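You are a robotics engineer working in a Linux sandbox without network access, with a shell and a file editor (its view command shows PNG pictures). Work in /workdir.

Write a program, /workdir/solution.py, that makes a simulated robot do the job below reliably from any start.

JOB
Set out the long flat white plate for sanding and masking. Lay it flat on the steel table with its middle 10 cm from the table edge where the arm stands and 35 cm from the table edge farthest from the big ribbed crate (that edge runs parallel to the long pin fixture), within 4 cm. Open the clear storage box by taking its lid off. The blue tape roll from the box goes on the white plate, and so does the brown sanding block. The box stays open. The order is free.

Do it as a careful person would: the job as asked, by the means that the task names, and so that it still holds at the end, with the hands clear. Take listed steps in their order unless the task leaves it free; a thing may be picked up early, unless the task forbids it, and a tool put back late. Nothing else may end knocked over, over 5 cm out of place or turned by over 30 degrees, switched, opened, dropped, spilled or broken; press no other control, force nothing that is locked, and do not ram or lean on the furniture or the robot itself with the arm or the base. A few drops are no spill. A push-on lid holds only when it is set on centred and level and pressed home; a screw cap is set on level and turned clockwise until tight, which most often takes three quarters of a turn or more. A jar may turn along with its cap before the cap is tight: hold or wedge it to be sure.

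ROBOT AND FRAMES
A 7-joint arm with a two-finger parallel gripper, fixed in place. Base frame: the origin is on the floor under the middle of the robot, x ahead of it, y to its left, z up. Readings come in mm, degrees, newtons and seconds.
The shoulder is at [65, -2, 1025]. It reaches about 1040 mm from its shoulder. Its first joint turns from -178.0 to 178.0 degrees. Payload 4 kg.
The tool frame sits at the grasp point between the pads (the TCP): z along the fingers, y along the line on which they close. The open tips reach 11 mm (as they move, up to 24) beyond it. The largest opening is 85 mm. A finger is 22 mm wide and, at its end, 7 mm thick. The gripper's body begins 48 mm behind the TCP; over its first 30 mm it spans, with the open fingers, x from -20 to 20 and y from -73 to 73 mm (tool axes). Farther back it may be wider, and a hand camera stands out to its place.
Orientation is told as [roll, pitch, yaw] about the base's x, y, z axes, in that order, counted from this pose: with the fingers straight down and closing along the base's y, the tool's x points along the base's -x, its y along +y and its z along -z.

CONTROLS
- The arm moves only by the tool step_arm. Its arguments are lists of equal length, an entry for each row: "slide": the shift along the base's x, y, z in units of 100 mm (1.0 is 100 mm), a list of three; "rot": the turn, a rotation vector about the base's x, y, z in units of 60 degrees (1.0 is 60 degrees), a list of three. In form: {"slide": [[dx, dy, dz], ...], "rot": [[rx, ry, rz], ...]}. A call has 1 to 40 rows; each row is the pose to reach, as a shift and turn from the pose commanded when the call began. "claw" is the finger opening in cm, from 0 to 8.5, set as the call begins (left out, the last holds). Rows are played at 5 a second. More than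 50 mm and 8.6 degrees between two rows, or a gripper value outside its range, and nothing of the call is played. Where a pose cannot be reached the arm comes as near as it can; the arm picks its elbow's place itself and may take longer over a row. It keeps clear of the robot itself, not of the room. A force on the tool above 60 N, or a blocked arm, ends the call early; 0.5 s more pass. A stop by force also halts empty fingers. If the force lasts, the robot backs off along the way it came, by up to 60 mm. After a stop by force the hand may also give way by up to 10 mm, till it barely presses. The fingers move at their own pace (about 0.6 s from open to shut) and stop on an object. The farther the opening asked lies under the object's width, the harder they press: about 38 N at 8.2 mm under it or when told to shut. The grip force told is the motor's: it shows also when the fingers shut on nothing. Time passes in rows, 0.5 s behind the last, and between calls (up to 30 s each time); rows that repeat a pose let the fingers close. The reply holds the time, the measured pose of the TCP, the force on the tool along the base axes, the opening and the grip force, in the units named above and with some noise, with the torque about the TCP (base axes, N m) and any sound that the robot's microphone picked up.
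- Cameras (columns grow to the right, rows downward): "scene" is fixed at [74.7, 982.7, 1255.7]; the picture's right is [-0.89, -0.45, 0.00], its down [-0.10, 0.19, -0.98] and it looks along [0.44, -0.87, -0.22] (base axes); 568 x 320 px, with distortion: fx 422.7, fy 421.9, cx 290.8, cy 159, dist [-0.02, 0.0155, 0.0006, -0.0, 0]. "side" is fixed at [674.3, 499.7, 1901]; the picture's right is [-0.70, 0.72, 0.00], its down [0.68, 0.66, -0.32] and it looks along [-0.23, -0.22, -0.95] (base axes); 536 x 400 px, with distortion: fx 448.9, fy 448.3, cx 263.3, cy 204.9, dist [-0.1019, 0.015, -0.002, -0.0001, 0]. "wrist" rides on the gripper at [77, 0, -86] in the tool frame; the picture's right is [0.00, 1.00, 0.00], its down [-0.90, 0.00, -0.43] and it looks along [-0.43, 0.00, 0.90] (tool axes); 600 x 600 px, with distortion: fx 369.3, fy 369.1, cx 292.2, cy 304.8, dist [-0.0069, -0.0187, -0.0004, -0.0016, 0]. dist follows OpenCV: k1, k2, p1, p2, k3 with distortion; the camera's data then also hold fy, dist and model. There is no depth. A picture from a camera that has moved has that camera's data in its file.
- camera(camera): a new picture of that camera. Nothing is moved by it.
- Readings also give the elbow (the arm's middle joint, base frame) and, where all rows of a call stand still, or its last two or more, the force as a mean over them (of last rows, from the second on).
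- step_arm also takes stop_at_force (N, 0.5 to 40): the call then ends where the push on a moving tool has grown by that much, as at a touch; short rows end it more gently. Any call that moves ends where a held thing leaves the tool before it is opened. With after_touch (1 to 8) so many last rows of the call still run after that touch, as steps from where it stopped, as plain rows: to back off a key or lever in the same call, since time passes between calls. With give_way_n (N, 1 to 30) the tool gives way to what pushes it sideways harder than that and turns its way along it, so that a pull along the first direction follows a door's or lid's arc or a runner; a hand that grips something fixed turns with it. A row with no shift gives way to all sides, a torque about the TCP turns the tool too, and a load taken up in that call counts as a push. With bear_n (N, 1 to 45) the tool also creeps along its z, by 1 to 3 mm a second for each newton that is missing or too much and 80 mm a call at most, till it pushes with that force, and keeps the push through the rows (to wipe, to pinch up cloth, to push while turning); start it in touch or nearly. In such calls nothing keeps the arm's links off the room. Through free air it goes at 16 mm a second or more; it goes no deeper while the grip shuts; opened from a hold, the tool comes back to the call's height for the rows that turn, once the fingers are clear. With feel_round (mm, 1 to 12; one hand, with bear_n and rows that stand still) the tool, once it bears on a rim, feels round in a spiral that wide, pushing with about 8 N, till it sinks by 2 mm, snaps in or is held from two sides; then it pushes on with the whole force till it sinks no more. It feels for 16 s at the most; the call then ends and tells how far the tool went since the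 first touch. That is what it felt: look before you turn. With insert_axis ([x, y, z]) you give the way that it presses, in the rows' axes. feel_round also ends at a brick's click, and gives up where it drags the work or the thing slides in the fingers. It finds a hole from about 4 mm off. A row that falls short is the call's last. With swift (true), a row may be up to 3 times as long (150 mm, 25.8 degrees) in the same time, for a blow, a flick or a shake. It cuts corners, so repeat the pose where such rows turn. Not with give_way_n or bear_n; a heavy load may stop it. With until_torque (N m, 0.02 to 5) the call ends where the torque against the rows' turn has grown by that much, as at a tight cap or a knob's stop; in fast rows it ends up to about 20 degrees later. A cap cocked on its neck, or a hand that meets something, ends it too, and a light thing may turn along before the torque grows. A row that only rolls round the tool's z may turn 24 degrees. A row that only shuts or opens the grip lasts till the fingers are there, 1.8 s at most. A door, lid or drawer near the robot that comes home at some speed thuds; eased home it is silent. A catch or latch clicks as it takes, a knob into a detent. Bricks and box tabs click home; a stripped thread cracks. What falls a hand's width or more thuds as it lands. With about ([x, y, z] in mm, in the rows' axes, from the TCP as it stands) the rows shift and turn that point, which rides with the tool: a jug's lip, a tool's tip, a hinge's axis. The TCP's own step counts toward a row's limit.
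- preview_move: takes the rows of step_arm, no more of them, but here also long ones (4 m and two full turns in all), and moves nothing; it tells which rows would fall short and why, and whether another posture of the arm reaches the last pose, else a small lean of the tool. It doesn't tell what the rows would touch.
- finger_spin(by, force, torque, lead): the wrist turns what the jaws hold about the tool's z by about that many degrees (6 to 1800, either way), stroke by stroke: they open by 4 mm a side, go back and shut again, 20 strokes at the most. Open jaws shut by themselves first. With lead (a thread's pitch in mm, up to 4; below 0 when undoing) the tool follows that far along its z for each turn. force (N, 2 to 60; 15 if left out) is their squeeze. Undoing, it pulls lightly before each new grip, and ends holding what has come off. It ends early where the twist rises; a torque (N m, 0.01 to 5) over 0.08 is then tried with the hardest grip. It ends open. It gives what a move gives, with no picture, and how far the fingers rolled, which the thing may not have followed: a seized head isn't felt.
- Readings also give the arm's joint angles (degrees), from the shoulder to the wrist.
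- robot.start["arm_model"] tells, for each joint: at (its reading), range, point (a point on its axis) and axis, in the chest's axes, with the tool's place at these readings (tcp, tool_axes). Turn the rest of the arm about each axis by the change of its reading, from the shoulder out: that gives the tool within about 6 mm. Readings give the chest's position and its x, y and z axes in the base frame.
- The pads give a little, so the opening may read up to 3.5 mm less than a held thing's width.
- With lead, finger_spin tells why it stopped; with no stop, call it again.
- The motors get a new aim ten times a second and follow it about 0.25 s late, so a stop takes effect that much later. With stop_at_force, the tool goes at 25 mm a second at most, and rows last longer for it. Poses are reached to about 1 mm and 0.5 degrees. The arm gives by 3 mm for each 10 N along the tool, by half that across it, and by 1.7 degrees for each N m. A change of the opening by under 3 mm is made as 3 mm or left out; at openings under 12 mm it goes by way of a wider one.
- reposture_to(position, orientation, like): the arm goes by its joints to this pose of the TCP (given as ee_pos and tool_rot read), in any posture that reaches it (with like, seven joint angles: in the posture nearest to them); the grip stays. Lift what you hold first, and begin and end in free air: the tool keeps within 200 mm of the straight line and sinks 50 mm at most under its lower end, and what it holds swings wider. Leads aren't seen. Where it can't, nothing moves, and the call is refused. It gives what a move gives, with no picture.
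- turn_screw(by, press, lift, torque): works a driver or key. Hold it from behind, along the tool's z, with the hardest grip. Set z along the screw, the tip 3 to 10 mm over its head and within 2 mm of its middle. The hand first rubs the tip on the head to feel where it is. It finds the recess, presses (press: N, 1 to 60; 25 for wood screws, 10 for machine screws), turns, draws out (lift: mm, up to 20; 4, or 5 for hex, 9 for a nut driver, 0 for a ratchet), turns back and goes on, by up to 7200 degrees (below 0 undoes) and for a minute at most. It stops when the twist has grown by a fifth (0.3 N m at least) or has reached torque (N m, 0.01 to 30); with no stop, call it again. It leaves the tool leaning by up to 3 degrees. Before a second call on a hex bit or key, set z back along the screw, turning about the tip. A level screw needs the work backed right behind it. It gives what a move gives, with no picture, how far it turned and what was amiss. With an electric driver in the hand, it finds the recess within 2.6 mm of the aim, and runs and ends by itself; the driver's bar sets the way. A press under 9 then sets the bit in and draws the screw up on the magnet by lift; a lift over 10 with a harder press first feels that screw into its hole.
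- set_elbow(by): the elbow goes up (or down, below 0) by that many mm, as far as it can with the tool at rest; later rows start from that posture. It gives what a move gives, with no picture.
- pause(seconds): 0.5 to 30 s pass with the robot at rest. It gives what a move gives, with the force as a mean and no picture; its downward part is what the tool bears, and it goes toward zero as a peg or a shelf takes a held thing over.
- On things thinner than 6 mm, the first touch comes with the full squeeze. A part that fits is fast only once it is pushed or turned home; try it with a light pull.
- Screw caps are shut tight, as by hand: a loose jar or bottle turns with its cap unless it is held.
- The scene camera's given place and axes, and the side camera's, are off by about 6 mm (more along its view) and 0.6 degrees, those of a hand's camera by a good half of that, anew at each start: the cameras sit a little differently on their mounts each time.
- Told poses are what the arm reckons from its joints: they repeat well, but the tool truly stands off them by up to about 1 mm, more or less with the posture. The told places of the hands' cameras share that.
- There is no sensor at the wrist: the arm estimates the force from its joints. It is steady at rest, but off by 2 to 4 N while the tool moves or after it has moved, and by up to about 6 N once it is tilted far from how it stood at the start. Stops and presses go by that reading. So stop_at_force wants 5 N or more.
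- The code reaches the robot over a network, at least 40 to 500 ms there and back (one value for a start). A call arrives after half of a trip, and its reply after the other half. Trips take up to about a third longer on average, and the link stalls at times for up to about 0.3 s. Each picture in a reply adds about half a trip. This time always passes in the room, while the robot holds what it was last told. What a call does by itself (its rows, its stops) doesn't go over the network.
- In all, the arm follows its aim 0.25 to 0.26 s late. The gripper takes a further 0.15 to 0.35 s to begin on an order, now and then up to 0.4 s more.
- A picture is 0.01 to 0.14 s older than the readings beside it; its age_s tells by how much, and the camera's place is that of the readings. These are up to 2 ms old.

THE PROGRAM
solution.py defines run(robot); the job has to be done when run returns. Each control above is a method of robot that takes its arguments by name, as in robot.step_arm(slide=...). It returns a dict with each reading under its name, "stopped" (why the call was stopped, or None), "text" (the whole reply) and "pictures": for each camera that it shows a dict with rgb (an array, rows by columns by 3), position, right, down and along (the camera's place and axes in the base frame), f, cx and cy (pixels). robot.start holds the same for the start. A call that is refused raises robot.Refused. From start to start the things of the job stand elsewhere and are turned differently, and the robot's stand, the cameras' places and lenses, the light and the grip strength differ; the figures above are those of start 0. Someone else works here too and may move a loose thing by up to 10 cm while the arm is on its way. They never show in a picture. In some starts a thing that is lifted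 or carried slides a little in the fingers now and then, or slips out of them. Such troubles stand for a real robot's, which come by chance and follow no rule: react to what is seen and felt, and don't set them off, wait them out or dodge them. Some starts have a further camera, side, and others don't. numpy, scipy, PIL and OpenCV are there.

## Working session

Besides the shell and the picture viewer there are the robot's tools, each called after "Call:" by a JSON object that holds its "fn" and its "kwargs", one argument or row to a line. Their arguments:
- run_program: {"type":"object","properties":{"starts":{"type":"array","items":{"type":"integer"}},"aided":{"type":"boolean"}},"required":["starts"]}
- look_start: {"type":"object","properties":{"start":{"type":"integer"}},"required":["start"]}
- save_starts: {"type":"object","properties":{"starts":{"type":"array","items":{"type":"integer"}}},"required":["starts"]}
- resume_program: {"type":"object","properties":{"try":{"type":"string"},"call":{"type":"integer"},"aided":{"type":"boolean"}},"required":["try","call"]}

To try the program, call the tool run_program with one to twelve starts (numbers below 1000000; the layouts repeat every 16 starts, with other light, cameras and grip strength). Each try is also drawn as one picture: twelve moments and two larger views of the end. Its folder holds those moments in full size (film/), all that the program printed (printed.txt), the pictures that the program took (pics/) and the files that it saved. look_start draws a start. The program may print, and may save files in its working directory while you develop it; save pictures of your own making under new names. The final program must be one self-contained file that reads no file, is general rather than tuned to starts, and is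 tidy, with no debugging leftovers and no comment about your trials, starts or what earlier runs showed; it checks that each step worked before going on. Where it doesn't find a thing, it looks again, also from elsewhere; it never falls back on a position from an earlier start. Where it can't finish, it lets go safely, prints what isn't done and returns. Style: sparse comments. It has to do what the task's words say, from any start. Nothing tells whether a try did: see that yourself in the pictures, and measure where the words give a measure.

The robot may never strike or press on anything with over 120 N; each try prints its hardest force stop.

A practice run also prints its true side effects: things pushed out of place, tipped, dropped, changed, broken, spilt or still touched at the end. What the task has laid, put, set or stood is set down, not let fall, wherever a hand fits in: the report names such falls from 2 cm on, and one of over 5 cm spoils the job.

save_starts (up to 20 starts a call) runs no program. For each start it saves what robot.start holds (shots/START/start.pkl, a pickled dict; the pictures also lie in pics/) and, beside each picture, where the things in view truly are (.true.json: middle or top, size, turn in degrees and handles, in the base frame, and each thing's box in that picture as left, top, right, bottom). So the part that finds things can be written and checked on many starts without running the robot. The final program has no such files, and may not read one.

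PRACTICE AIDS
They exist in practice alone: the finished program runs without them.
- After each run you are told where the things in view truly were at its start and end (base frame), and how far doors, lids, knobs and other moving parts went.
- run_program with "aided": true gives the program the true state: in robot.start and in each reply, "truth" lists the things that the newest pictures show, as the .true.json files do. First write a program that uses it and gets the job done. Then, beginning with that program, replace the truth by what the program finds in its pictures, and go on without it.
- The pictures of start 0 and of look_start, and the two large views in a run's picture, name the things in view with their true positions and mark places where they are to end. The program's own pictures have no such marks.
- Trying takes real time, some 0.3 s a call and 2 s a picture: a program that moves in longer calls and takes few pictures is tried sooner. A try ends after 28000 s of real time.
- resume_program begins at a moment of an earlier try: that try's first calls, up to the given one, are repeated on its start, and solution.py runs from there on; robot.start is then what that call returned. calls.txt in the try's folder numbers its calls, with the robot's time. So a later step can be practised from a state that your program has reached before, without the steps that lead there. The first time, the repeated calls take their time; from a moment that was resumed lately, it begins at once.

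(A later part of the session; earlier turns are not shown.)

```bash
cd /workdir && sed -n 1,420p solution.py
```

```text
"""Lay the white plate out, open the storage box, and put the tape roll and the sanding block on the plate.

Lengths are in mm and angles in degrees. A pose is [x, y, z, heading, lean, roll]: the heading points from
the fingers to the hand camera, the lean tips the fingers that way, and the roll tips them sideways.
"""
from contextlib import suppress
from dataclasses import dataclass, replace
from functools import cache, cached_property
from itertools import chain, islice, product
from typing import NamedTuple

import cv2
import numpy as np
from scipy.ndimage import map_coordinates
from scipy.optimize import minimize
from scipy.spatial.transform import Rotation

TABLE_Z = 900.0
TABLE = (570.0, 960.0, 0.0)  # the part of the top that is free of fixtures
GOAL = (100.0, 350.0)  # from the near edge and from the edge farthest from the crate

PLATE = (460.0, 76.0, 6.0)
LID = (378.0, 224.0, 17.0)
BOX = (353.0, 207.0, 126.0)
TAPE = (74.0, 74.0, 24.0)
BLOCK = (110.0, 62.0, 30.0)
DISH = (150.0, 150.0, 42.0)
LID_TOP = TABLE_Z + 135
LID_OVERHANG = 11.0  # beyond the box's wall
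NAMES = {TABLE: 'table', PLATE: 'plate', LID: 'lid', BOX: 'box', TAPE: 'tape roll', BLOCK: 'sanding block',
         DISH: 'dish'}

SHOULDER = np.array([60.0, 0.0, 1025.0])
UPPER_ARM, FOREARM, HAND = 420.0, 314.0, 309.5
OPEN = 85.0
CAMERA_PLACE = np.array([76.5, 0.0, -85.7])
CAMERA_AIM = np.array([-0.29, 0.0, 0.957])
UP = np.array([0.0, 0.0, 1.0])
FLIP = np.diag([1.0, -1.0, -1.0])
ZERO_ROTATION = np.diag([-1.0, 1.0, -1.0])


class Trouble(Exception):
    """A step did not work out."""


class Refusal(Trouble):
    """The robot did not take on a move."""


class Crowded(Trouble):
    """A thing lies where the hand has no room to take it."""


def wrap(angle, period=360.0):
    return (angle + period / 2) % period - period / 2


def direction(angle):
    return np.array([np.cos(np.radians(angle)), np.sin(np.radians(angle))])


def azimuth(point):
    return np.degrees(np.arctan2(point[1] - SHOULDER[1], point[0] - SHOULDER[0]))


def facing(angle, wanted, period=180.0):
    """The equivalent of an angle that lies nearest to the wanted one."""
    return wanted + wrap(angle - wanted, period)


@dataclass
class Thing:
    """A block or disc, placed by the middle of its top. Its length lies along the angle."""
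    xy: np.ndarray
    top: float
    angle: float
    size: tuple
    slope: float = 0.0
    bank: float = 0.0

    @property
    def centre(self):
        return np.r_[self.xy, self.top]

    @property
    def frame(self):
        return Rotation.from_euler('ZYX', [self.angle, -self.slope, self.bank], degrees=True).as_matrix()

    @property
    def axes(self):
        return np.array([direction(self.angle), direction(self.angle + 90)])

    @property
    def round(self):
        return self.size[0] == self.size[1]

    @property
    def level(self):
        return replace(self, slope=0.0, bank=0.0)

    @property
    def tilt(self):
        return np.hypot(self.slope, self.bank)

    @property
    def peak(self):
        return self.top + np.abs(self.frame[2, :2]) @ self.size[:2] / 2

    @property
    def bottom(self):
        return self.top - self.size[2]

    def moved(self, shift):
        return replace(self, xy=self.xy + shift[:2], top=self.top + shift[2])

    def local(self, points):
        return (np.asarray(points)[..., :2] - self.xy) @ self.axes.T

    def world(self, points):
        return np.asarray(points) @ self.axes + self.xy

    def distance(self, points):
        """Horizontal distance from the outline, below 0 inside it."""
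        local = self.local(points)
        if self.round:
            return np.linalg.norm(local, axis=-1) - self.size[0] / 2
        beyond = np.abs(local) - np.array(self.size[:2]) / 2
        return np.linalg.norm(np.maximum(beyond, 0), axis=-1) + np.minimum(beyond.max(axis=-1), 0)

    def height(self, points):
        """The height of the top's plane above points, within the heights that the top has."""
        normal = self.frame[:, 2]
        rise = -(np.asarray(points)[..., :2] - self.xy) @ normal[:2] / normal[2]
        return np.minimum(self.top + rise, self.peak)

    def extent(self, axis):
        return np.abs(self.axes @ axis) @ self.size[:2] / 2

    def gap(self, other):
        """The least horizontal room between two things."""
        if other.round:
            return self.distance(other.xy) - other.size[0] / 2
        if self.round:
            return other.gap(self)
        return np.max([np.abs((self.xy - other.xy) @ axis) - self.extent(axis) - other.extent(axis)
                       for axis in (*self.axes, *other.axes)], axis=0)


def rotation(pose):
    return Rotation.from_euler('ZXY', [pose[3], pose[5], -pose[4]], degrees=True).as_matrix() @ FLIP


def as_pose(position, matrix):
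    heading, roll, lean = Rotation.from_matrix(matrix @ FLIP).as_euler('ZXY', degrees=True)
    return np.r_[position, facing(heading, azimuth(position), 360), -lean, roll]


def tilted(pose, thing):
    """A pose that was planned for a level thing, tipped along with that thing."""
    tip = thing.frame @ thing.level.frame.T
    return as_pose(thing.centre + tip @ (pose[:3] - thing.centre), tip @ rotation(pose))


def shifted(pose, offset):
    return np.r_[pose[:3] + offset, pose[3:]]


def drawn_back(pose, distance):
    return shifted(pose, rotation(pose)[:, 2] * -distance)


def at_height(pose, z):
    return np.r_[pose[:2], z, pose[3:]]


def tip_length(opening):
    return np.interp(opening, [0, 20, 40, 60, 76, 85], [24.2, 23.8, 22, 18.5, 14.5, 11])


@cache
def hand_points(opening):
    """Points all through the fingers, their links, the gripper's body and its camera, in the tool frame."""
    half, tip = opening / 2, tip_length(opening)
    parts = (((-11, 11), (half, half + 9), (tip - 12, tip)), ((-11, 11), (half, half + 18), (tip - 30, tip - 12)),
             ((-15, 15), (half, half + 30), (-48, tip - 30)), ((-20, 20), (0, 73), (-78, -48)),
             ((-40, 40), (0, 42), (-150, -80)), ((40, 97), (0, 28), (-130, -84)))
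    points = np.array([point for part in parts for point in product(
        *(np.linspace(low, high, int((high - low) / 9) + 2) for low, high in part))])
    return np.vstack([points, points * [1, -1, 1]])


def reachable(pose):
    """Whether the arm gets there with its elbow up, its wrist bent and some range to spare."""
    fingers = rotation(pose)[:, 2]
    wrist = pose[:3] - HAND * fingers - SHOULDER
    span = np.linalg.norm(wrist)
    if not 255 < span < 722 or np.hypot(*wrist[:2]) < 130 or abs(pose[3] - azimuth(pose)) > 150:
        return False
    line = wrist / span
    rise = UP - line * line[2]
    along = (UPPER_ARM ** 2 - FOREARM ** 2 + span ** 2) / (2 * span)
    elbow = line * along + rise / np.linalg.norm(rise) * np.sqrt(UPPER_ARM ** 2 - along ** 2)
    return np.cos(np.radians(111)) < (wrist - elbow) @ fingers / FOREARM < np.cos(np.radians(13))


def raised(pose, z):
    """The pose at a height of z or more, moved radially, and at need tipped outward, to bring it within reach."""
    high = at_height(pose, max(z, pose[2]))
    outward = np.r_[direction(azimuth(pose)), 0]
    tips = (Rotation.from_rotvec(np.cross(outward, UP) * angle, degrees=True).as_matrix() for angle in range(0, 41, 10))
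    options = (as_pose(high[:3] + outward * shift, tip @ rotation(pose))
               for tip in tips for shift in sorted(range(-200, 201, 10), key=abs))
    return next(filter(reachable, options), high)


def viewpoint(target, distance, heading=None):
    """A pose whose camera sees the target above the fingers, as steeply as reach allows."""
    heading = azimuth(target) if heading is None else heading
    for scale in (1, 0.85, 0.7):
        for lean in sorted(range(-10, 70, 4), key=lambda value: abs(value - 20)):
            pose = np.array([0, 0, 0, heading, lean, 0], float)
            pose[:3] = target - rotation(pose) @ (CAMERA_PLACE + CAMERA_AIM * distance * scale)
            if reachable(pose):
                return pose
    raise Trouble('no viewpoint within reach')


class Arm:
    def __init__(self, robot):
        self.robot = robot
        self.reading = robot.start
        self.clear_z = LID_TOP + 65

    @property
    def pose(self):
        matrix = Rotation.from_euler('xyz', self.reading['tool_rot'], degrees=True).as_matrix() @ ZERO_ROTATION
        return as_pose(np.array(self.reading['ee_pos'], float), matrix)

    @property
    def opening(self):
        return self.reading['grip_width']

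    def call(self, control, **arguments):
        """Run a control. True if it ended at a touch that was asked for."""
        try:
            self.reading = control(**arguments)
        except self.robot.Refused as refusal:
            raise Refusal(f'a move was refused: {refusal}') from refusal
        reason = self.reading['stopped']
        if reason and 'as much as was asked' not in reason:
            raise Trouble(reason)
        return bool(reason)

    def play(self, poses, **options):
        start = self.pose
        turns = [Rotation.from_matrix(rotation(pose) @ rotation(start).T).as_rotvec(degrees=True) for pose in poses]
        touched = self.call(self.robot.step_arm, slide=[((pose[:3] - start[:3]) / 100).tolist() for pose in poses],
                            rot=[(turn / 60).tolist() for turn in turns], **options)
        if not touched and np.linalg.norm(self.pose[:3] - poses[-1][:3]) > 12:
            raise Trouble('the arm fell short of a pose')
        return touched

    def follow(self, path, step=30.0, **options):
        """Go through poses at an even pace, with a gentle start and end."""
        path = np.array([self.pose, *path])
        changes = np.diff(path, axis=0)
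        rows = np.maximum(np.linalg.norm(changes[:, :3], axis=1) / step, np.abs(changes[:, 3:]).sum(axis=1) / 5.5)
        marks = np.r_[0, np.cumsum(rows + 1e-6)]
        count = int(marks[-1]) + 1
        shares = np.arange(1, count + 1) / count
        if count > 3 and 'stop_at_force' not in options:
            shares = np.r_[0.3 / count, shares[:-1], 1 - 0.3 / count, 1]
        poses = np.array([np.interp(shares * marks[-1], marks, column) for column in path.T]).T
        return any(self.play(poses[first:first + 36], **options) for first in range(0, len(poses), 36))

    def move(self, goal, step=30.0, **options):
        return self.follow([goal], step, **options)

    def feel(self, goal, force=6.0):
        """Go slowly toward a pose. True if something was touched on the way."""
        return self.move(goal, step=4.0, stop_at_force=force)

    def reposture(self, goal):
        """Go to a pose, if possible with the elbow up and the joints near the middle of their ranges."""
        bearing = azimuth(goal)
        angles = Rotation.from_matrix(rotation(goal) @ ZERO_ROTATION).as_euler('xyz', degrees=True)
        fingers_down = -np.degrees(np.arcsin(rotation(goal)[2, 2]))
        joints = [bearing, 15, 0, 80, 0, max(25, fingers_down), goal[3] - bearing]
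        try:
            self.call(self.robot.reposture_to, position=goal[:3].tolist(), orientation=angles.tolist(), like=joints)
        except Refusal:
            self.move(goal, 40)

    def approach(self, goal):
        """Go to a pose close to things, touching none of them."""
        if self.move(goal, step=10.0, stop_at_force=10.0):
            raise Trouble('the hand met something on its way')

    def travel(self, goal):
        """Go to a pose by way of a height that clears what stands on the table."""
        if self.pose[2] < self.clear_z - 3:
            self.move(raised(self.pose, self.clear_z), 40)
        self.move(raised(goal, self.clear_z), 40)
        if goal[2] < self.clear_z:
            self.approach(goal)

    def grip(self, opening):
        self.play([self.pose] * 3, claw=opening / 10)

    def picture(self):
        self.call(self.robot.pause, seconds=0.5)
        return self.robot.camera(camera='wrist')['pictures']['wrist']


CAMERA_AXES = np.array([[0, 1, 0], [-0.9028, 0, -0.43], [-0.43, 0, 0.9028]])  # right, down, along
# Edges of the open right pad in the tool frame: start, end, and the way from dark to light.
PAD_EDGES = (((11, 44.3, -25), (11, 44.3, 3), (0, 1, 0)),
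             ((11, 49.5, -25), (11, 49.5, -4), (0, -1, 0)),
             ((11, 45.0, -26.5), (11, 48.8, -26.5), (0, 0, 1)),
             ((-11, 42.5, -24), (-11, 42.5, 3), (-1, 0, 0)),
             ((-6, 42.5, 11), (6, 42.5, 11), (0, 0, 1)))
BURNT = 249  # from here on a colour channel has lost its detail
CELL = 4.0
AREA = np.array([[120.0, -360.0], [1120.0, 1200.0]])


def sample(image, pixels):
    return map_coordinates(image, [pixels[..., 1], pixels[..., 0]], order=1, mode='constant')


def blurred(image, sigma):
    return cv2.GaussianBlur(image, (0, 0), sigma)


def edge_field(image):
    """Edge strength from 0 to 1, as a complex number whose phase is twice the gradient's direction."""
    across, down = (cv2.Sobel(image, cv2.CV_32F, *order, scale=1 / 8) for order in ((1, 0), (0, 1)))
    power = (across ** 2 + down ** 2).mean(axis=2) + 9
    return np.dstack([(across ** 2 - down ** 2).mean(axis=2) / power, 2 * (across * down).mean(axis=2) / power])


def as_complex(field):
    return np.ascontiguousarray(field, np.float32).view(np.complex64)[..., 0]


class View:
    """An undistorted picture of the hand camera, with the camera's place corrected by how it sits on its mount."""

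    def __init__(self, picture, opening):
        self.lens = np.array([[picture['f'], 0, picture['cx']], [0, picture.get('fy', picture['f']), picture['cy']],
                              [0, 0, 1]])
        rgb = np.asarray(picture['rgb'], np.float32)
        self.shape = rgb.shape[:2]
        maps = cv2.initUndistortRectifyMap(self.lens, np.array(picture.get('dist', [0.0] * 5), float), None, self.lens,
                                           self.shape[::-1], cv2.CV_32FC1)
        self.rgb = blurred(cv2.remap(rgb, *maps, cv2.INTER_LINEAR, borderMode=cv2.BORDER_REPLICATE), 0.7)
        told = np.array([picture[name] for name in ('right', 'down', 'along')], float)
        self.tool = told.T @ CAMERA_AXES
        self.tcp = np.array(picture['position']) - self.tool @ CAMERA_PLACE
        logs = np.log(blurred(self.rgb, 1.5) + 12)
        self.colours = np.dstack([-np.diff(logs), logs.mean(axis=2)])  # red to green, green to blue, brightness
        self.burnt = cv2.erode(np.float32(self.rgb.min(axis=2) > BURNT), np.ones((3, 3)))
        self.blank = cv2.erode(self.burnt, np.ones((9, 9)))
        self.opening = opening
        self.fields = {}

    def mount(self, error):
        self.origin = self.tcp + self.tool @ (CAMERA_PLACE + error[:3])
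        self.axes = CAMERA_AXES @ Rotation.from_rotvec(error[3:], degrees=True).as_matrix().T @ self.tool.T

    def project(self, points):
        image = (np.asarray(points) - self.origin) @ (self.lens @ self.axes).T
        return image[..., :2] / np.maximum(image[..., 2:], 1)

    def project_tool(self, points):
        return self.project(self.tcp + np.asarray(points) @ self.tool.T)

    def mask_hand(self):
        self.free = np.zeros(self.shape, np.float32)
        self.free[3:-3, 3:-3] = 1
        half, tip = self.opening / 2, tip_length(self.opening)
        parts = [[(x, side * y, z) for x in (-width, width) for y, z in corners] for side in (-1, 1)
                 for width, corners in ((12, [(half - 1, tip + 1), (half + 11, tip + 1), (half + 17, tip - 10),
                                              (half + 17, tip - 40), (half - 1, tip - 40)]),
                                        (15, [(half + 8, tip - 38), (half + 30, tip - 38), (80, -45), (80, -70),
                                              (half - 5, -70)]))]
        for part in parts + [list(product((-22, 22), (-40, 40), (-54, -70)))]:
            self.mask(self.project_tool(part))

    def hide(self, thing):
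        """Leave out of account what a thing covers."""
        corners = np.array(list(product((-0.5, 0.5), (-0.5, 0.5), [0]))) * np.add(thing.size, 8)
        self.mask(self.project(thing.centre + corners @ thing.frame.T))

    def mask(self, pixels):
        cv2.fillConvexPoly(self.free, cv2.convexHull(pixels.clip(-2e3, 2e3).astype(np.int32)), 0)
        self.fields = {}

    def field(self, sigma):
        if sigma not in self.fields:
            field = edge_field(self.rgb) * self.free[..., None]
            self.fields[sigma] = as_complex(blurred(field, sigma) * np.hypot(1, sigma / 1.5))
        return self.fields[sigma]

    def support(self, points, tangents, sigma):
        """For each point of a model: how well the edges follow it, whether it is in view, and whether in glare."""
        pixels = self.project(points)
        way = (self.project(points + tangents) - pixels) @ [1, 1j]
        match = -(sample(self.field(sigma), pixels) * np.conj(way) / (way + 1e-9)).real
        free = sample(self.free, pixels)
        return match, free, free * sample(self.burnt, pixels)

    def tinted(self, tint):
        if tint not in self.fields:
            ratio = (self.colours - self.neutral)[..., :2] @ [1, 1j] / complex(*tint)
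            bright = self.colours[..., 2] > np.median(self.colours[:350, :, 2]) - 0.7
            clipped = self.rgb.max(axis=2) > BURNT  # this weakens a tint and shifts its hue
            strength, spread = np.where(clipped, 0.15, 0.7), np.where(clipped, 0.95, 0.3)
            self.fields[tint] = ((ratio.real > strength) & (np.abs(np.angle(ratio)) < spread) & bright) * self.free
```

```bash
cd /workdir && sed -n 420,850p solution.py
```

```text
            self.fields[tint] = ((ratio.real > strength) & (np.abs(np.angle(ratio)) < spread) & bright) * self.free
        return self.fields[tint]

    @cached_property
    def pale(self):
        """Where a white thing could be. The brighter the pictures, the nearer it has to come to burning out."""
        return np.float32(self.rgb.min(axis=2) > 0.8 * np.exp(2 * self.neutral[2]) / 255 - 12)

    def ground(self, pixel, z):
        ray = np.linalg.solve(self.lens @ self.axes, np.r_[pixel, 1])
        return (self.origin + ray * (z - self.origin[2]) / ray[2])[:2]

    def flatten(self, image, z, corner, cell, shape):
        """The picture laid onto a level plane: columns follow x and rows follow y."""
        plane = np.array([[cell, 0, corner[0]], [0, cell, corner[1]], [0, 0, z]]) - np.outer(self.origin, [0, 0, 1])
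        return cv2.warpPerspective(image, self.lens @ self.axes @ plane, tuple(map(int, shape)),
                                   flags=cv2.INTER_LINEAR | cv2.WARP_INVERSE_MAP)


def mount_error(views):
    """How the camera sits on its mount (shift and turn), from where the open pads appear."""
    shares = np.linspace(0, 1, 8)[:, None]
    points, tangents, lighter = (np.vstack([part, part * [1, -1, 1]]) for part in np.concatenate(
        [np.broadcast_arrays(start + shares * (np.subtract(end, start)), np.subtract(end, start) / 20, way)
         for start, end, way in PAD_EDGES], axis=1))
    grey = np.log(np.median([view.rgb.mean(axis=2) for view in views], axis=0) + 15)
    view = views[0]

    def cost(error, image, reach):
        view.mount(error * [1, 1, 1, 0.2, 0.2, 0.2])
        pixels = view.project_tool(points)
        normal = (view.project_tool(points + tangents) - pixels) @ [[0, 1], [-1, 0]]
        normal *= np.sign(((view.project_tool(points + lighter) - pixels) * normal).sum(axis=1, keepdims=True))
        normal *= reach / np.linalg.norm(normal, axis=1, keepdims=True)
        step = sample(image, pixels + normal) - sample(image, pixels - normal)
        return -np.tanh(2 * step).mean() + 2e-4 * error[:3] @ error[:3] + 2e-3 * error[3:] @ error[3:]

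    soft = blurred(grey, 2.0)
    error = min((np.r_[shift, 0, 0, 0] for shift in product(np.arange(-7.5, 8, 1.5), repeat=3)),
                key=lambda guess: cost(guess, soft, 3))
    for image, reach in ((soft, 3), (grey, 1)):
        error = minimize(cost, error, (image, reach), method='BFGS', options=dict(eps=0.05, maxiter=30)).x
    return error * [1, 1, 1, 0.2, 0.2, 0.2]


class Eye:
    def __init__(self, arm):
        self.arm = arm
        self.error = self.neutral = None

    def look(self, *poses):
        """A view from each pose, or from where the hand is. The first views serve to calibrate the camera."""
        views = []
            if pose is not None:
                self.arm.travel(pose)
            views.append(View(self.arm.picture(), self.arm.opening))
        if self.error is None:
            self.error = mount_error(views)
            self.neutral = np.median([view.colours[:300] for view in views], axis=(0, 1, 2))
        for view in views:
            view.mount(self.error)
            view.mask_hand()
            view.neutral = self.neutral
        return views


def ring(radius, count, centre=(0, 0, 0)):
    """Points of a circle, each followed by its tangent."""
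    spokes = np.c_[direction(np.arange(count) * 360 / count).T, np.zeros(count)]
    return np.c_[centre + radius * spokes, np.cross(UP, spokes)]


def rectangle(size, spacing, corner=4.0, z=0.0):
    rows = []
    for axis, side in product((0, 1), (-1, 1)):
        for place in np.linspace(-1, 1, int(size[axis] / spacing)) * (size[axis] / 2 - corner):
            row = np.zeros(6)
            row[[axis, 1 - axis, 2, 3 + axis]] = place, side * size[1 - axis] / 2, z, 1
            rows.append(row)
    return np.array(rows)


def grid(length, width, spacing):
    steps = (np.linspace(-size / 2, size / 2, int(size / spacing) + 1) for size in (length, width))
    return np.array(list(product(*steps, [0])))


PLATE_HOLES = np.vstack([ring(radius, 8, (side * x, side * y, 0)) for side in (-1, 1)
                         for x, y, radius in ((185, 0, 5), (62, 0, 5), (25, 0, 3.4), (0, 25, 3.4))])
EDGES = {
    PLATE: np.vstack([rectangle((459, 74.6), 10), PLATE_HOLES]),
    LID: np.vstack([rectangle((368, 219), 14, 25), rectangle((351, 202), 14, 20)]),
    BOX: np.vstack([rectangle((357, 211), 14, 22), rectangle((349, 203), 14, 20, -19)]),
    DISH: np.vstack([ring(74.5, 48, (0, 0, -3)), ring(63.5, 24, (0, 0, -30))]),
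    TAPE: np.vstack([ring(38, 40), ring(24.3, 28)]),
    BLOCK: rectangle((110, 61.5), 4, 3, -2.5),
    # The tangents beyond the corner lie crosswise: a line that runs on there is no edge of the table.
    TABLE: np.array([(0, -y, 0, 0, 1, 0) for y in (*range(8, 72, 4), *range(72, 800, 12))] +
                    [(x, 0, 0, x > 0, x < 0, 0) for x in range(-196, 450, 8)], float),
}
FACES = {TAPE: ring(31.5, 24)[:, :3], BLOCK: grid(96, 48, 16), LID: grid(330, 180, 8), PLATE: PLATE_HOLES[:, :3]}
TINTS = {TAPE: (-0.38, -0.41), BLOCK: (0.25, 0.36)}
# The merit from which a find counts, and that from which no better one is looked for.
MERITS = {PLATE: (0.52, 0.66), LID: (0.6, 0.82), BOX: (0.5, 0.7), DISH: (0.45, 0.6), TAPE: (0.42, 0.85),
          BLOCK: (0.55, 0.85), TABLE: (0.5, 0.7)}


def support(thing, views, sigma):
    """The shares of a thing's edges that are matched, in view and in glare, each summed over the views."""
    frame, model = thing.frame, EDGES[thing.size]
    points, tangents = thing.centre + model[:, :3] @ frame.T, model[:, 3:] @ frame.T
    return np.sum([view.support(points, tangents, sigma) for view in views], axis=(0, 2)) / len(model)


def dazzling(thing, views):
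    """Whether glare hides much of a thing's edges."""
    _, seen, burnt = support(thing, views, 1.0)
    return burnt > 0.3 * seen


def face_values(thing, view, image):
    """An image's values at the points of a thing's top that are in view."""
    pixels = view.project(thing.centre + FACES[thing.size] @ thing.frame.T)
    return sample(image, pixels)[sample(view.free, pixels) > 0.99]


def face_share(thing, views, mask):
    """The share of a thing's top that lies in a mask, which is given as a function of the view."""
    values = np.concatenate([face_values(thing, view, mask(view)) for view in views])
    return values.sum() / max(len(values), 0.4 * len(FACES[thing.size]))


def merit(thing, views, expected=False):
    """How well the pictures show a thing at its place, from 0 to about 1. Glare may hide more of an expected one."""
    matched, seen, burnt = support(thing, views, 1.0)
    excused = 0 if thing.tilt else burnt  # only level faces mirror the lamps
    value = matched / max(seen - excused, 0.35 - excused * expected, 0.1)
    if thing.size in TINTS:
        return value * face_share(thing, views, lambda view: view.tinted(TINTS[thing.size]))
    if thing.size == PLATE:  # its holes show even in glare
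        return value * (1 - face_share(thing, views, lambda view: view.blank))
    if thing.size == LID:  # nothing looks dark through it
        shades = [face_values(thing, view, view.colours[..., 2]) for view in views]
        dark = sum(np.sum(shade < np.median(shade) - 0.3) for shade in shades if len(shade))
        pale = face_share(thing, views, lambda view: view.pale)
        return value * min(1, 2 * pale) * max(0.3, 1 - 5 * dark / max(1, sum(map(len, shades))))
    return value


def fit(thing, views, free, sigmas=(5.0, 2.5, 1.0)):
    """Move a thing onto the edges. The free values are x, y, angle, height, slope and bank, in that order."""
    lever = np.degrees(2 / np.array(thing.size[:2]))
    weights = [-1, 0, -0.25 if thing.size == LID else 0]  # glare hides the lid's inner edge before its outer one

    def moved(change):
        x, y, turn, rise, slope, bank = np.r_[change, np.zeros(6 - free)]
        return replace(thing, xy=thing.xy + (x, y), angle=thing.angle + turn * lever[0], top=thing.top + 2 * rise,
                       slope=thing.slope + 2 * slope * lever[0], bank=thing.bank + 2 * bank * lever[1])

    def cost(change, sigma):
        return support(moved(change), views, sigma) @ weights + 1e-5 * change @ change

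    change = np.zeros(free)
    for sigma in sigmas:
        simplex = change + np.vstack([np.zeros(free), np.eye(free) * sigma])
        change = minimize(cost, change, (sigma,), method='Nelder-Mead',
                          options=dict(initial_simplex=simplex, xatol=0.1 * sigma, fatol=1.0)).x
    return moved(change)


def refined(start, views):
    """The best fit from a start: level, unless a tilt matches the pictures clearly better."""
    if start.size in (TABLE, BOX, DISH) or not start.tilt and dazzling(start, views):
        return fit(start, views, 3)
    flat = fit(start.level, views, 4)
    tipped = fit(fit(start, views, 6) if start.tilt else flat, views, 6, (2.5, 1.0))
    return tipped if merit(tipped, views) > merit(flat, views) + 0.05 else flat


class Search:
    """Tries a thing at every place of an area, on the pictures' edges as laid onto level planes."""

    def __init__(self, views, area, size):
        self.views, self.corner, self.model = views, area[0], EDGES[size]
        self.margin = int(np.linalg.norm(self.model[:, :3], axis=1).max() / CELL) + 2
        self.cells = ((area[1] - area[0]) / CELL).astype(int)
        self.layers = {}
        # For a pale thing, glare may hide an edge, and there is none where nothing is pale.
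        self.odds = [(0.3 * view.burnt + cv2.dilate(view.pale, np.ones((7, 7))) - 1) * (size in (PLATE, LID))
                     for view in views]

    def layer(self, z):
        if z not in self.layers:
            shape = self.cells + 2 * self.margin
            where = z, self.corner - CELL * (self.margin + 0.25), CELL / 2, 2 * shape
            total, count = 0, 0
            for view, odds in zip(self.views, self.odds):
                free = cv2.erode(view.flatten(view.free, *where), np.ones((3, 3)))
                planes = np.dstack([edge_field(view.flatten(view.rgb, *where)), view.flatten(odds, *where)])
                total = total + planes * free[..., None]
                count = count + free
            mean = cv2.resize(total / np.maximum(count, 1)[..., None], tuple(shape), interpolation=cv2.INTER_AREA)
            self.layers[z] = cv2.split(blurred(mean, 0.8).astype(np.float32))
        return self.layers[z]

    def place(self, thing):
        """The best place for a thing at its given height and attitude, with its score."""
        frame = thing.frame
        points, ways = self.model[:, :3] @ frame.T, (self.model[:, 3:] @ frame.T)[:, :2] @ [1, 1j]
        heights = LID_TOP + 12 * np.round((thing.top + points[:, 2] - LID_TOP) / 12)
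        cells = np.round(points[:, :2] / CELL).astype(int) + self.margin
        total = np.zeros(self.cells[::-1], np.float32)
        for (x, y), z, weights in zip(cells, heights, direction(2 * np.angle(ways, deg=True)).T):
            for plane, weight in zip(self.layer(z), (*-weights, 1)):
                cv2.scaleAdd(plane[y:y + self.cells[1], x:x + self.cells[0]], weight, total, total)
        row, column = np.unravel_index(total.argmax(), total.shape)
        return total[row, column], replace(thing, xy=self.corner + CELL * np.array([column, row]))

    def best(self, guesses, count):
        return distinct([thing for _, thing in sorted(map(self.place, guesses), key=lambda hit: -hit[0])], count)


def distinct(things, count):
    kept = []
    for thing in things:
        if len(kept) < count and all(np.linalg.norm(thing.centre - other.centre) > 11 or
                                     abs(wrap(thing.angle - other.angle, 180)) > 7 or
                                     abs(thing.tilt - other.tilt) > 12 for other in kept):
            kept.append(thing)
    return kept


def patches(view, tint):
    """The middles of the largest patches of a tint."""
    mask = cv2.morphologyEx(view.tinted(tint).astype(np.uint8), cv2.MORPH_OPEN, np.ones((3, 3)))
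    _, _, stats, middles = cv2.connectedComponentsWithStats(cv2.morphologyEx(mask, cv2.MORPH_CLOSE, np.ones((7, 7))))
    areas = stats[1:, cv2.CC_STAT_AREA]
    return [middles[index + 1] for index in np.argsort(-areas)[:3] if areas[index] > 250]


def tinted_starts(size, views):
    """Rounds of starts for the tape or the block, on the patches of its tint: first level, then tilted."""
    for tilts in ([(0, 0)], [(20, 0), (-20, 0), (0, 25), (0, -25), (45, 0), (-45, 0), (70, 0), (-70, 0)]):
        angles = range(0, 180, 10) if size == BLOCK or len(tilts) > 1 else [0]
        starts = []
        for view in views:
            for pixel in patches(view, TINTS[size]):
                middles = [Thing(view.ground(pixel, z), z, angle, size, *tilt) for angle in angles
                           for z in TABLE_Z + np.arange(12, 150, 12) for tilt in tilts]
                guesses = [middle.moved(middle.frame[:, 2] * size[2] / 2) for middle in middles]
                starts += distinct(sorted(guesses, key=lambda guess: -support(guess, views, 4.0)[0]), 3)
        yield distinct(sorted(starts, key=lambda start: -merit(fit(start, views, 4, (4.0,)), views)), 5)


def outline_starts(size, views, near, floor):
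    """Rounds of starts for the large things, from a search for their edges: first level, then leaning."""
    search = Search(views, np.array([near.xy - 300, near.xy + 300]) if near else AREA, size)
    origin = np.zeros(2)
    tops = [TABLE_Z + size[2]] + {PLATE: [LID_TOP + PLATE[2]], LID: [LID_TOP]}.get(size, [])
    angles = {TABLE: np.arange(-12, 12.1, 1.5), DISH: [0]}.get(size, range(0, 180, 3))
    yield search.best([Thing(origin, top, angle, size) for top in tops if top >= floor for angle in angles], 4)
    if size == PLATE:
        leaning = [Thing(origin, rest, angle, size, slope) for rest in (TABLE_Z, TABLE_Z + 40)
                   for angle in range(0, 360, 4) for slope in (6, 14, 22, 31)]
    elif size == LID and near:
        leaning = [Thing(origin, TABLE_Z, angle, size, slope, bank) for angle in range(0, 180, 4)
                   for slope in range(-27, 28, 9) for bank in range(-36, 37, 12) if 12 < np.hypot(slope, bank) < 42]
    else:
        return
    yield search.best([replace(thing, top=thing.peak + size[2]) for thing in leaning], 6)


def find(size, views, near=None, searches=2, floor=TABLE_Z):
    """Where the pictures show a thing above a floor, or None. It is tried near a given place before any search."""
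    enough, certain = MERITS[size]
    rounds = tinted_starts(size, views) if size in TINTS else outline_starts(size, views, near, floor)
    best, highest, strongest = None, 0, 0
    for starts in chain([[near]] if near else [], islice(rounds, searches)):
        for start in starts:
            thing = refined(start, views)
            value = merit(thing, views, start is near)
            _, seen, burnt = support(thing, views, 1.0)
            evidence = (value - 0.35) * (seen - burnt)
            if value > enough and evidence > strongest and thing.bottom > floor - 15:
                best, highest, strongest = thing, value, evidence
        if highest > certain:
            break
    return best


SURVEY = ((560, 66, 1330, 32), (560, 30, 1330, 32), (480, 5, 1340, 32), (380, 35, 1270, 20))
WIDER_SURVEY = ((480, -25, 1340, 32), (620, 12, 1250, 48), (620, 48, 1250, 48), (420, 80, 1300, 24))
HOVER, LIFT = 50.0, 24.0
HAND_OUTLINE = ((151.0, 150.0, 0.0), 30.0)  # of its wide parts, and how far above a load's bottom they begin
PITCH = 36.0  # of the fingers and the lid between them, below the horizontal
GAP = 56.0  # between the rim and a lid that lies too far back on the box: room for a finger
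LEANING = 12.0  # the tilt beyond which the lid no longer lies on the rim
ATTEMPTS, ROUNDS = 8, 4


def polar_pose(radius, bearing, z, lean):
    return np.r_[SHOULDER[:2] + radius * direction(bearing), z, bearing, lean, 0]


def over(xy, z, heading, lean, opening=OPEN):
    """The pose that has the fingertips above a point, reaching down to a height."""
    along, across = direction(lean)
    tip = tip_length(opening)
    return np.r_[xy - direction(heading) * tip * across, z + tip * along + 11 * abs(across), heading, lean, 0]


class Grasp(NamedTuple):
    take: np.ndarray
    put: np.ndarray
    opening: float
    width: float


@dataclass
class LidGrip:
    """Poses that pinch a lid's long edge, one finger under its skirt and one on top."""
    hook: float  # between the fingers and the lid as they take hold
    side: int  # of the camera
    along: float = 0.0  # from the middle of the edge
    slack: float = 0.0

    def __post_init__(self):
        self.reach = LID_OVERHANG + self.slack
        self.depth = (self.reach - 0.7) / np.cos(np.radians(self.hook))
        self.wide = self.pinch(self.hook) + 16 + 1.5 * self.slack

    def pinch(self, angle):
        """The opening at which the pads meet a lid that lies at an angle to them."""
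        cosine, sine = direction(angle)
        return (LID[2] + self.depth * sine) / cosine

    def pose(self, tip, heading, pitch, opening):
        """The pose that puts the tip of the lower pad at a point, the fingers pointing along the heading."""
        pose = np.r_[tip + np.r_[direction(heading + 90) * self.along, 0], heading + 90 * self.side, 0,
                     (pitch - 90) * self.side]
        return drawn_back(shifted(pose, rotation(pose)[:, 1] * self.side * opening / 2), tip_length(opening))

    def under(self, edge, heading, reach):
        """The open hand, its lower fingertip so far beyond the edge and a little below it."""
        drop = self.depth * np.sin(np.radians(self.hook)) + 3.5 + 0.7 * self.slack
        return self.pose(edge + np.r_[direction(heading) * reach, -drop], heading, self.hook, self.wide)

    def hinged(self, edge, heading, tilt, hinge=(LID[1], 0), pitch=PITCH, opening=None):
        """The pose at the edge of a lid that is tilted about a hinge, given as (ahead, above) of that edge."""
        cosine, sine = direction(tilt)
        forward = hinge[0] * (1 - cosine) - hinge[1] * sine + self.depth * direction(pitch)[0]
        upward = hinge[1] * (1 - cosine) + hinge[0] * sine - self.depth * direction(pitch)[1]
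        return self.pose(edge + np.r_[direction(heading) * forward, upward], heading, pitch,
                         opening or self.pinch(pitch - tilt))

    def opening_arc(self, edge, heading):
        """Swings the lid up about its far edge until it lies in line with the fingers."""
        ahead, end = np.r_[direction(heading), 0], min(self.hook, PITCH)
        return [self.hinged(edge + ahead * 6 * tilt / PITCH, heading, tilt, (LID[1] - 9, 8),
                            np.interp(tilt, (5, end), (self.hook, end)))
                for tilt in np.r_[0, 0.3, 0.6, 1, 1.5, 2, 3, 4, 5, np.linspace(6, end, int(end / 1.6))]]

    def laying_arc(self, pose):
        """From a pose at which the lid's far edge has come down."""
        heading = pose[3] - 90 * self.side
        ahead = np.r_[direction(heading), 0]
        edge = (pose - self.hinged(np.zeros(3), heading, PITCH))[:3]
        return [self.hinged(edge + ahead * 20 * (1 - tilt / PITCH), heading, tilt, opening=45)
                for tilt in np.linspace(PITCH - 4.5, 5.5, 14)]


def near_edge(lid):
    """The bottom middle of the long edge that faces the robot, and the heading from there across the lid."""
    heading = facing(lid.angle + 90, azimuth(lid.xy))
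    return np.r_[lid.xy - direction(heading) * LID[1] / 2, lid.bottom], heading


def box_under(lid):
    return Thing(lid.xy, TABLE_Z + BOX[2], lid.angle, BOX)


class Job:
    def __init__(self, robot):
        self.arm = Arm(robot)
        self.eye = Eye(self.arm)
        self.things = {}
        self.held = self.lid_grip = None
        self.set_down = set()

    # Looking

    def survey(self):
        """Find everything from high above."""
        self.stand_off()
        views = []
        for places in (SURVEY, WIDER_SURVEY):
            views += self.eye.look(*(polar_pose(*place) for place in places))
            for size in (TABLE, PLATE, LID, DISH, BLOCK):
                if size not in self.things:
                    self.note(find(size, views, searches=1, floor=self.floor(size)))
                if size == PLATE and size in self.things:
                    for view in views:
                        view.hide(self.things[PLATE])
            missing = [NAMES[size] for size in (TABLE, PLATE, LID) if size not in self.things]
            if not missing:
                lid = self.note(fit(replace(self.things[LID].level, top=LID_TOP), views, 3))
                return self.note(box_under(lid))
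        raise Trouble(f'the {missing[0]} was not found')

    def note(self, thing):
        if thing:
            self.things[thing.size] = thing
            self.arm.clear_z = max(LID_TOP, *(other.peak - 6 for other in self.things.values())) + 65
        return thing

    def floor(self, size):
        """The height above which a thing is expected: the lid is on the box until it has been lifted."""
        return TABLE_Z + (50 if size == LID and not self.lid_grip else 0)

    def seek(self, size, distance):
        """Find a thing again: first where it was, then from two sides, then from all round."""
        near, floor = self.things.get(size), self.floor(size)
        aim = near or self.things.get(DISH if size == BLOCK else BOX, self.things[BOX])
        views = self.eye.look(viewpoint(aim.centre, distance))
        found = find(size, views, near, floor=floor)
        if not found or found.tilt or dazzling(found, views):
            if not (near and dazzling(near, views)):
                near = found or near
            aim = near or aim
            aside = np.r_[direction(azimuth(aim.xy) + 90) * distance / 4, 0]
```

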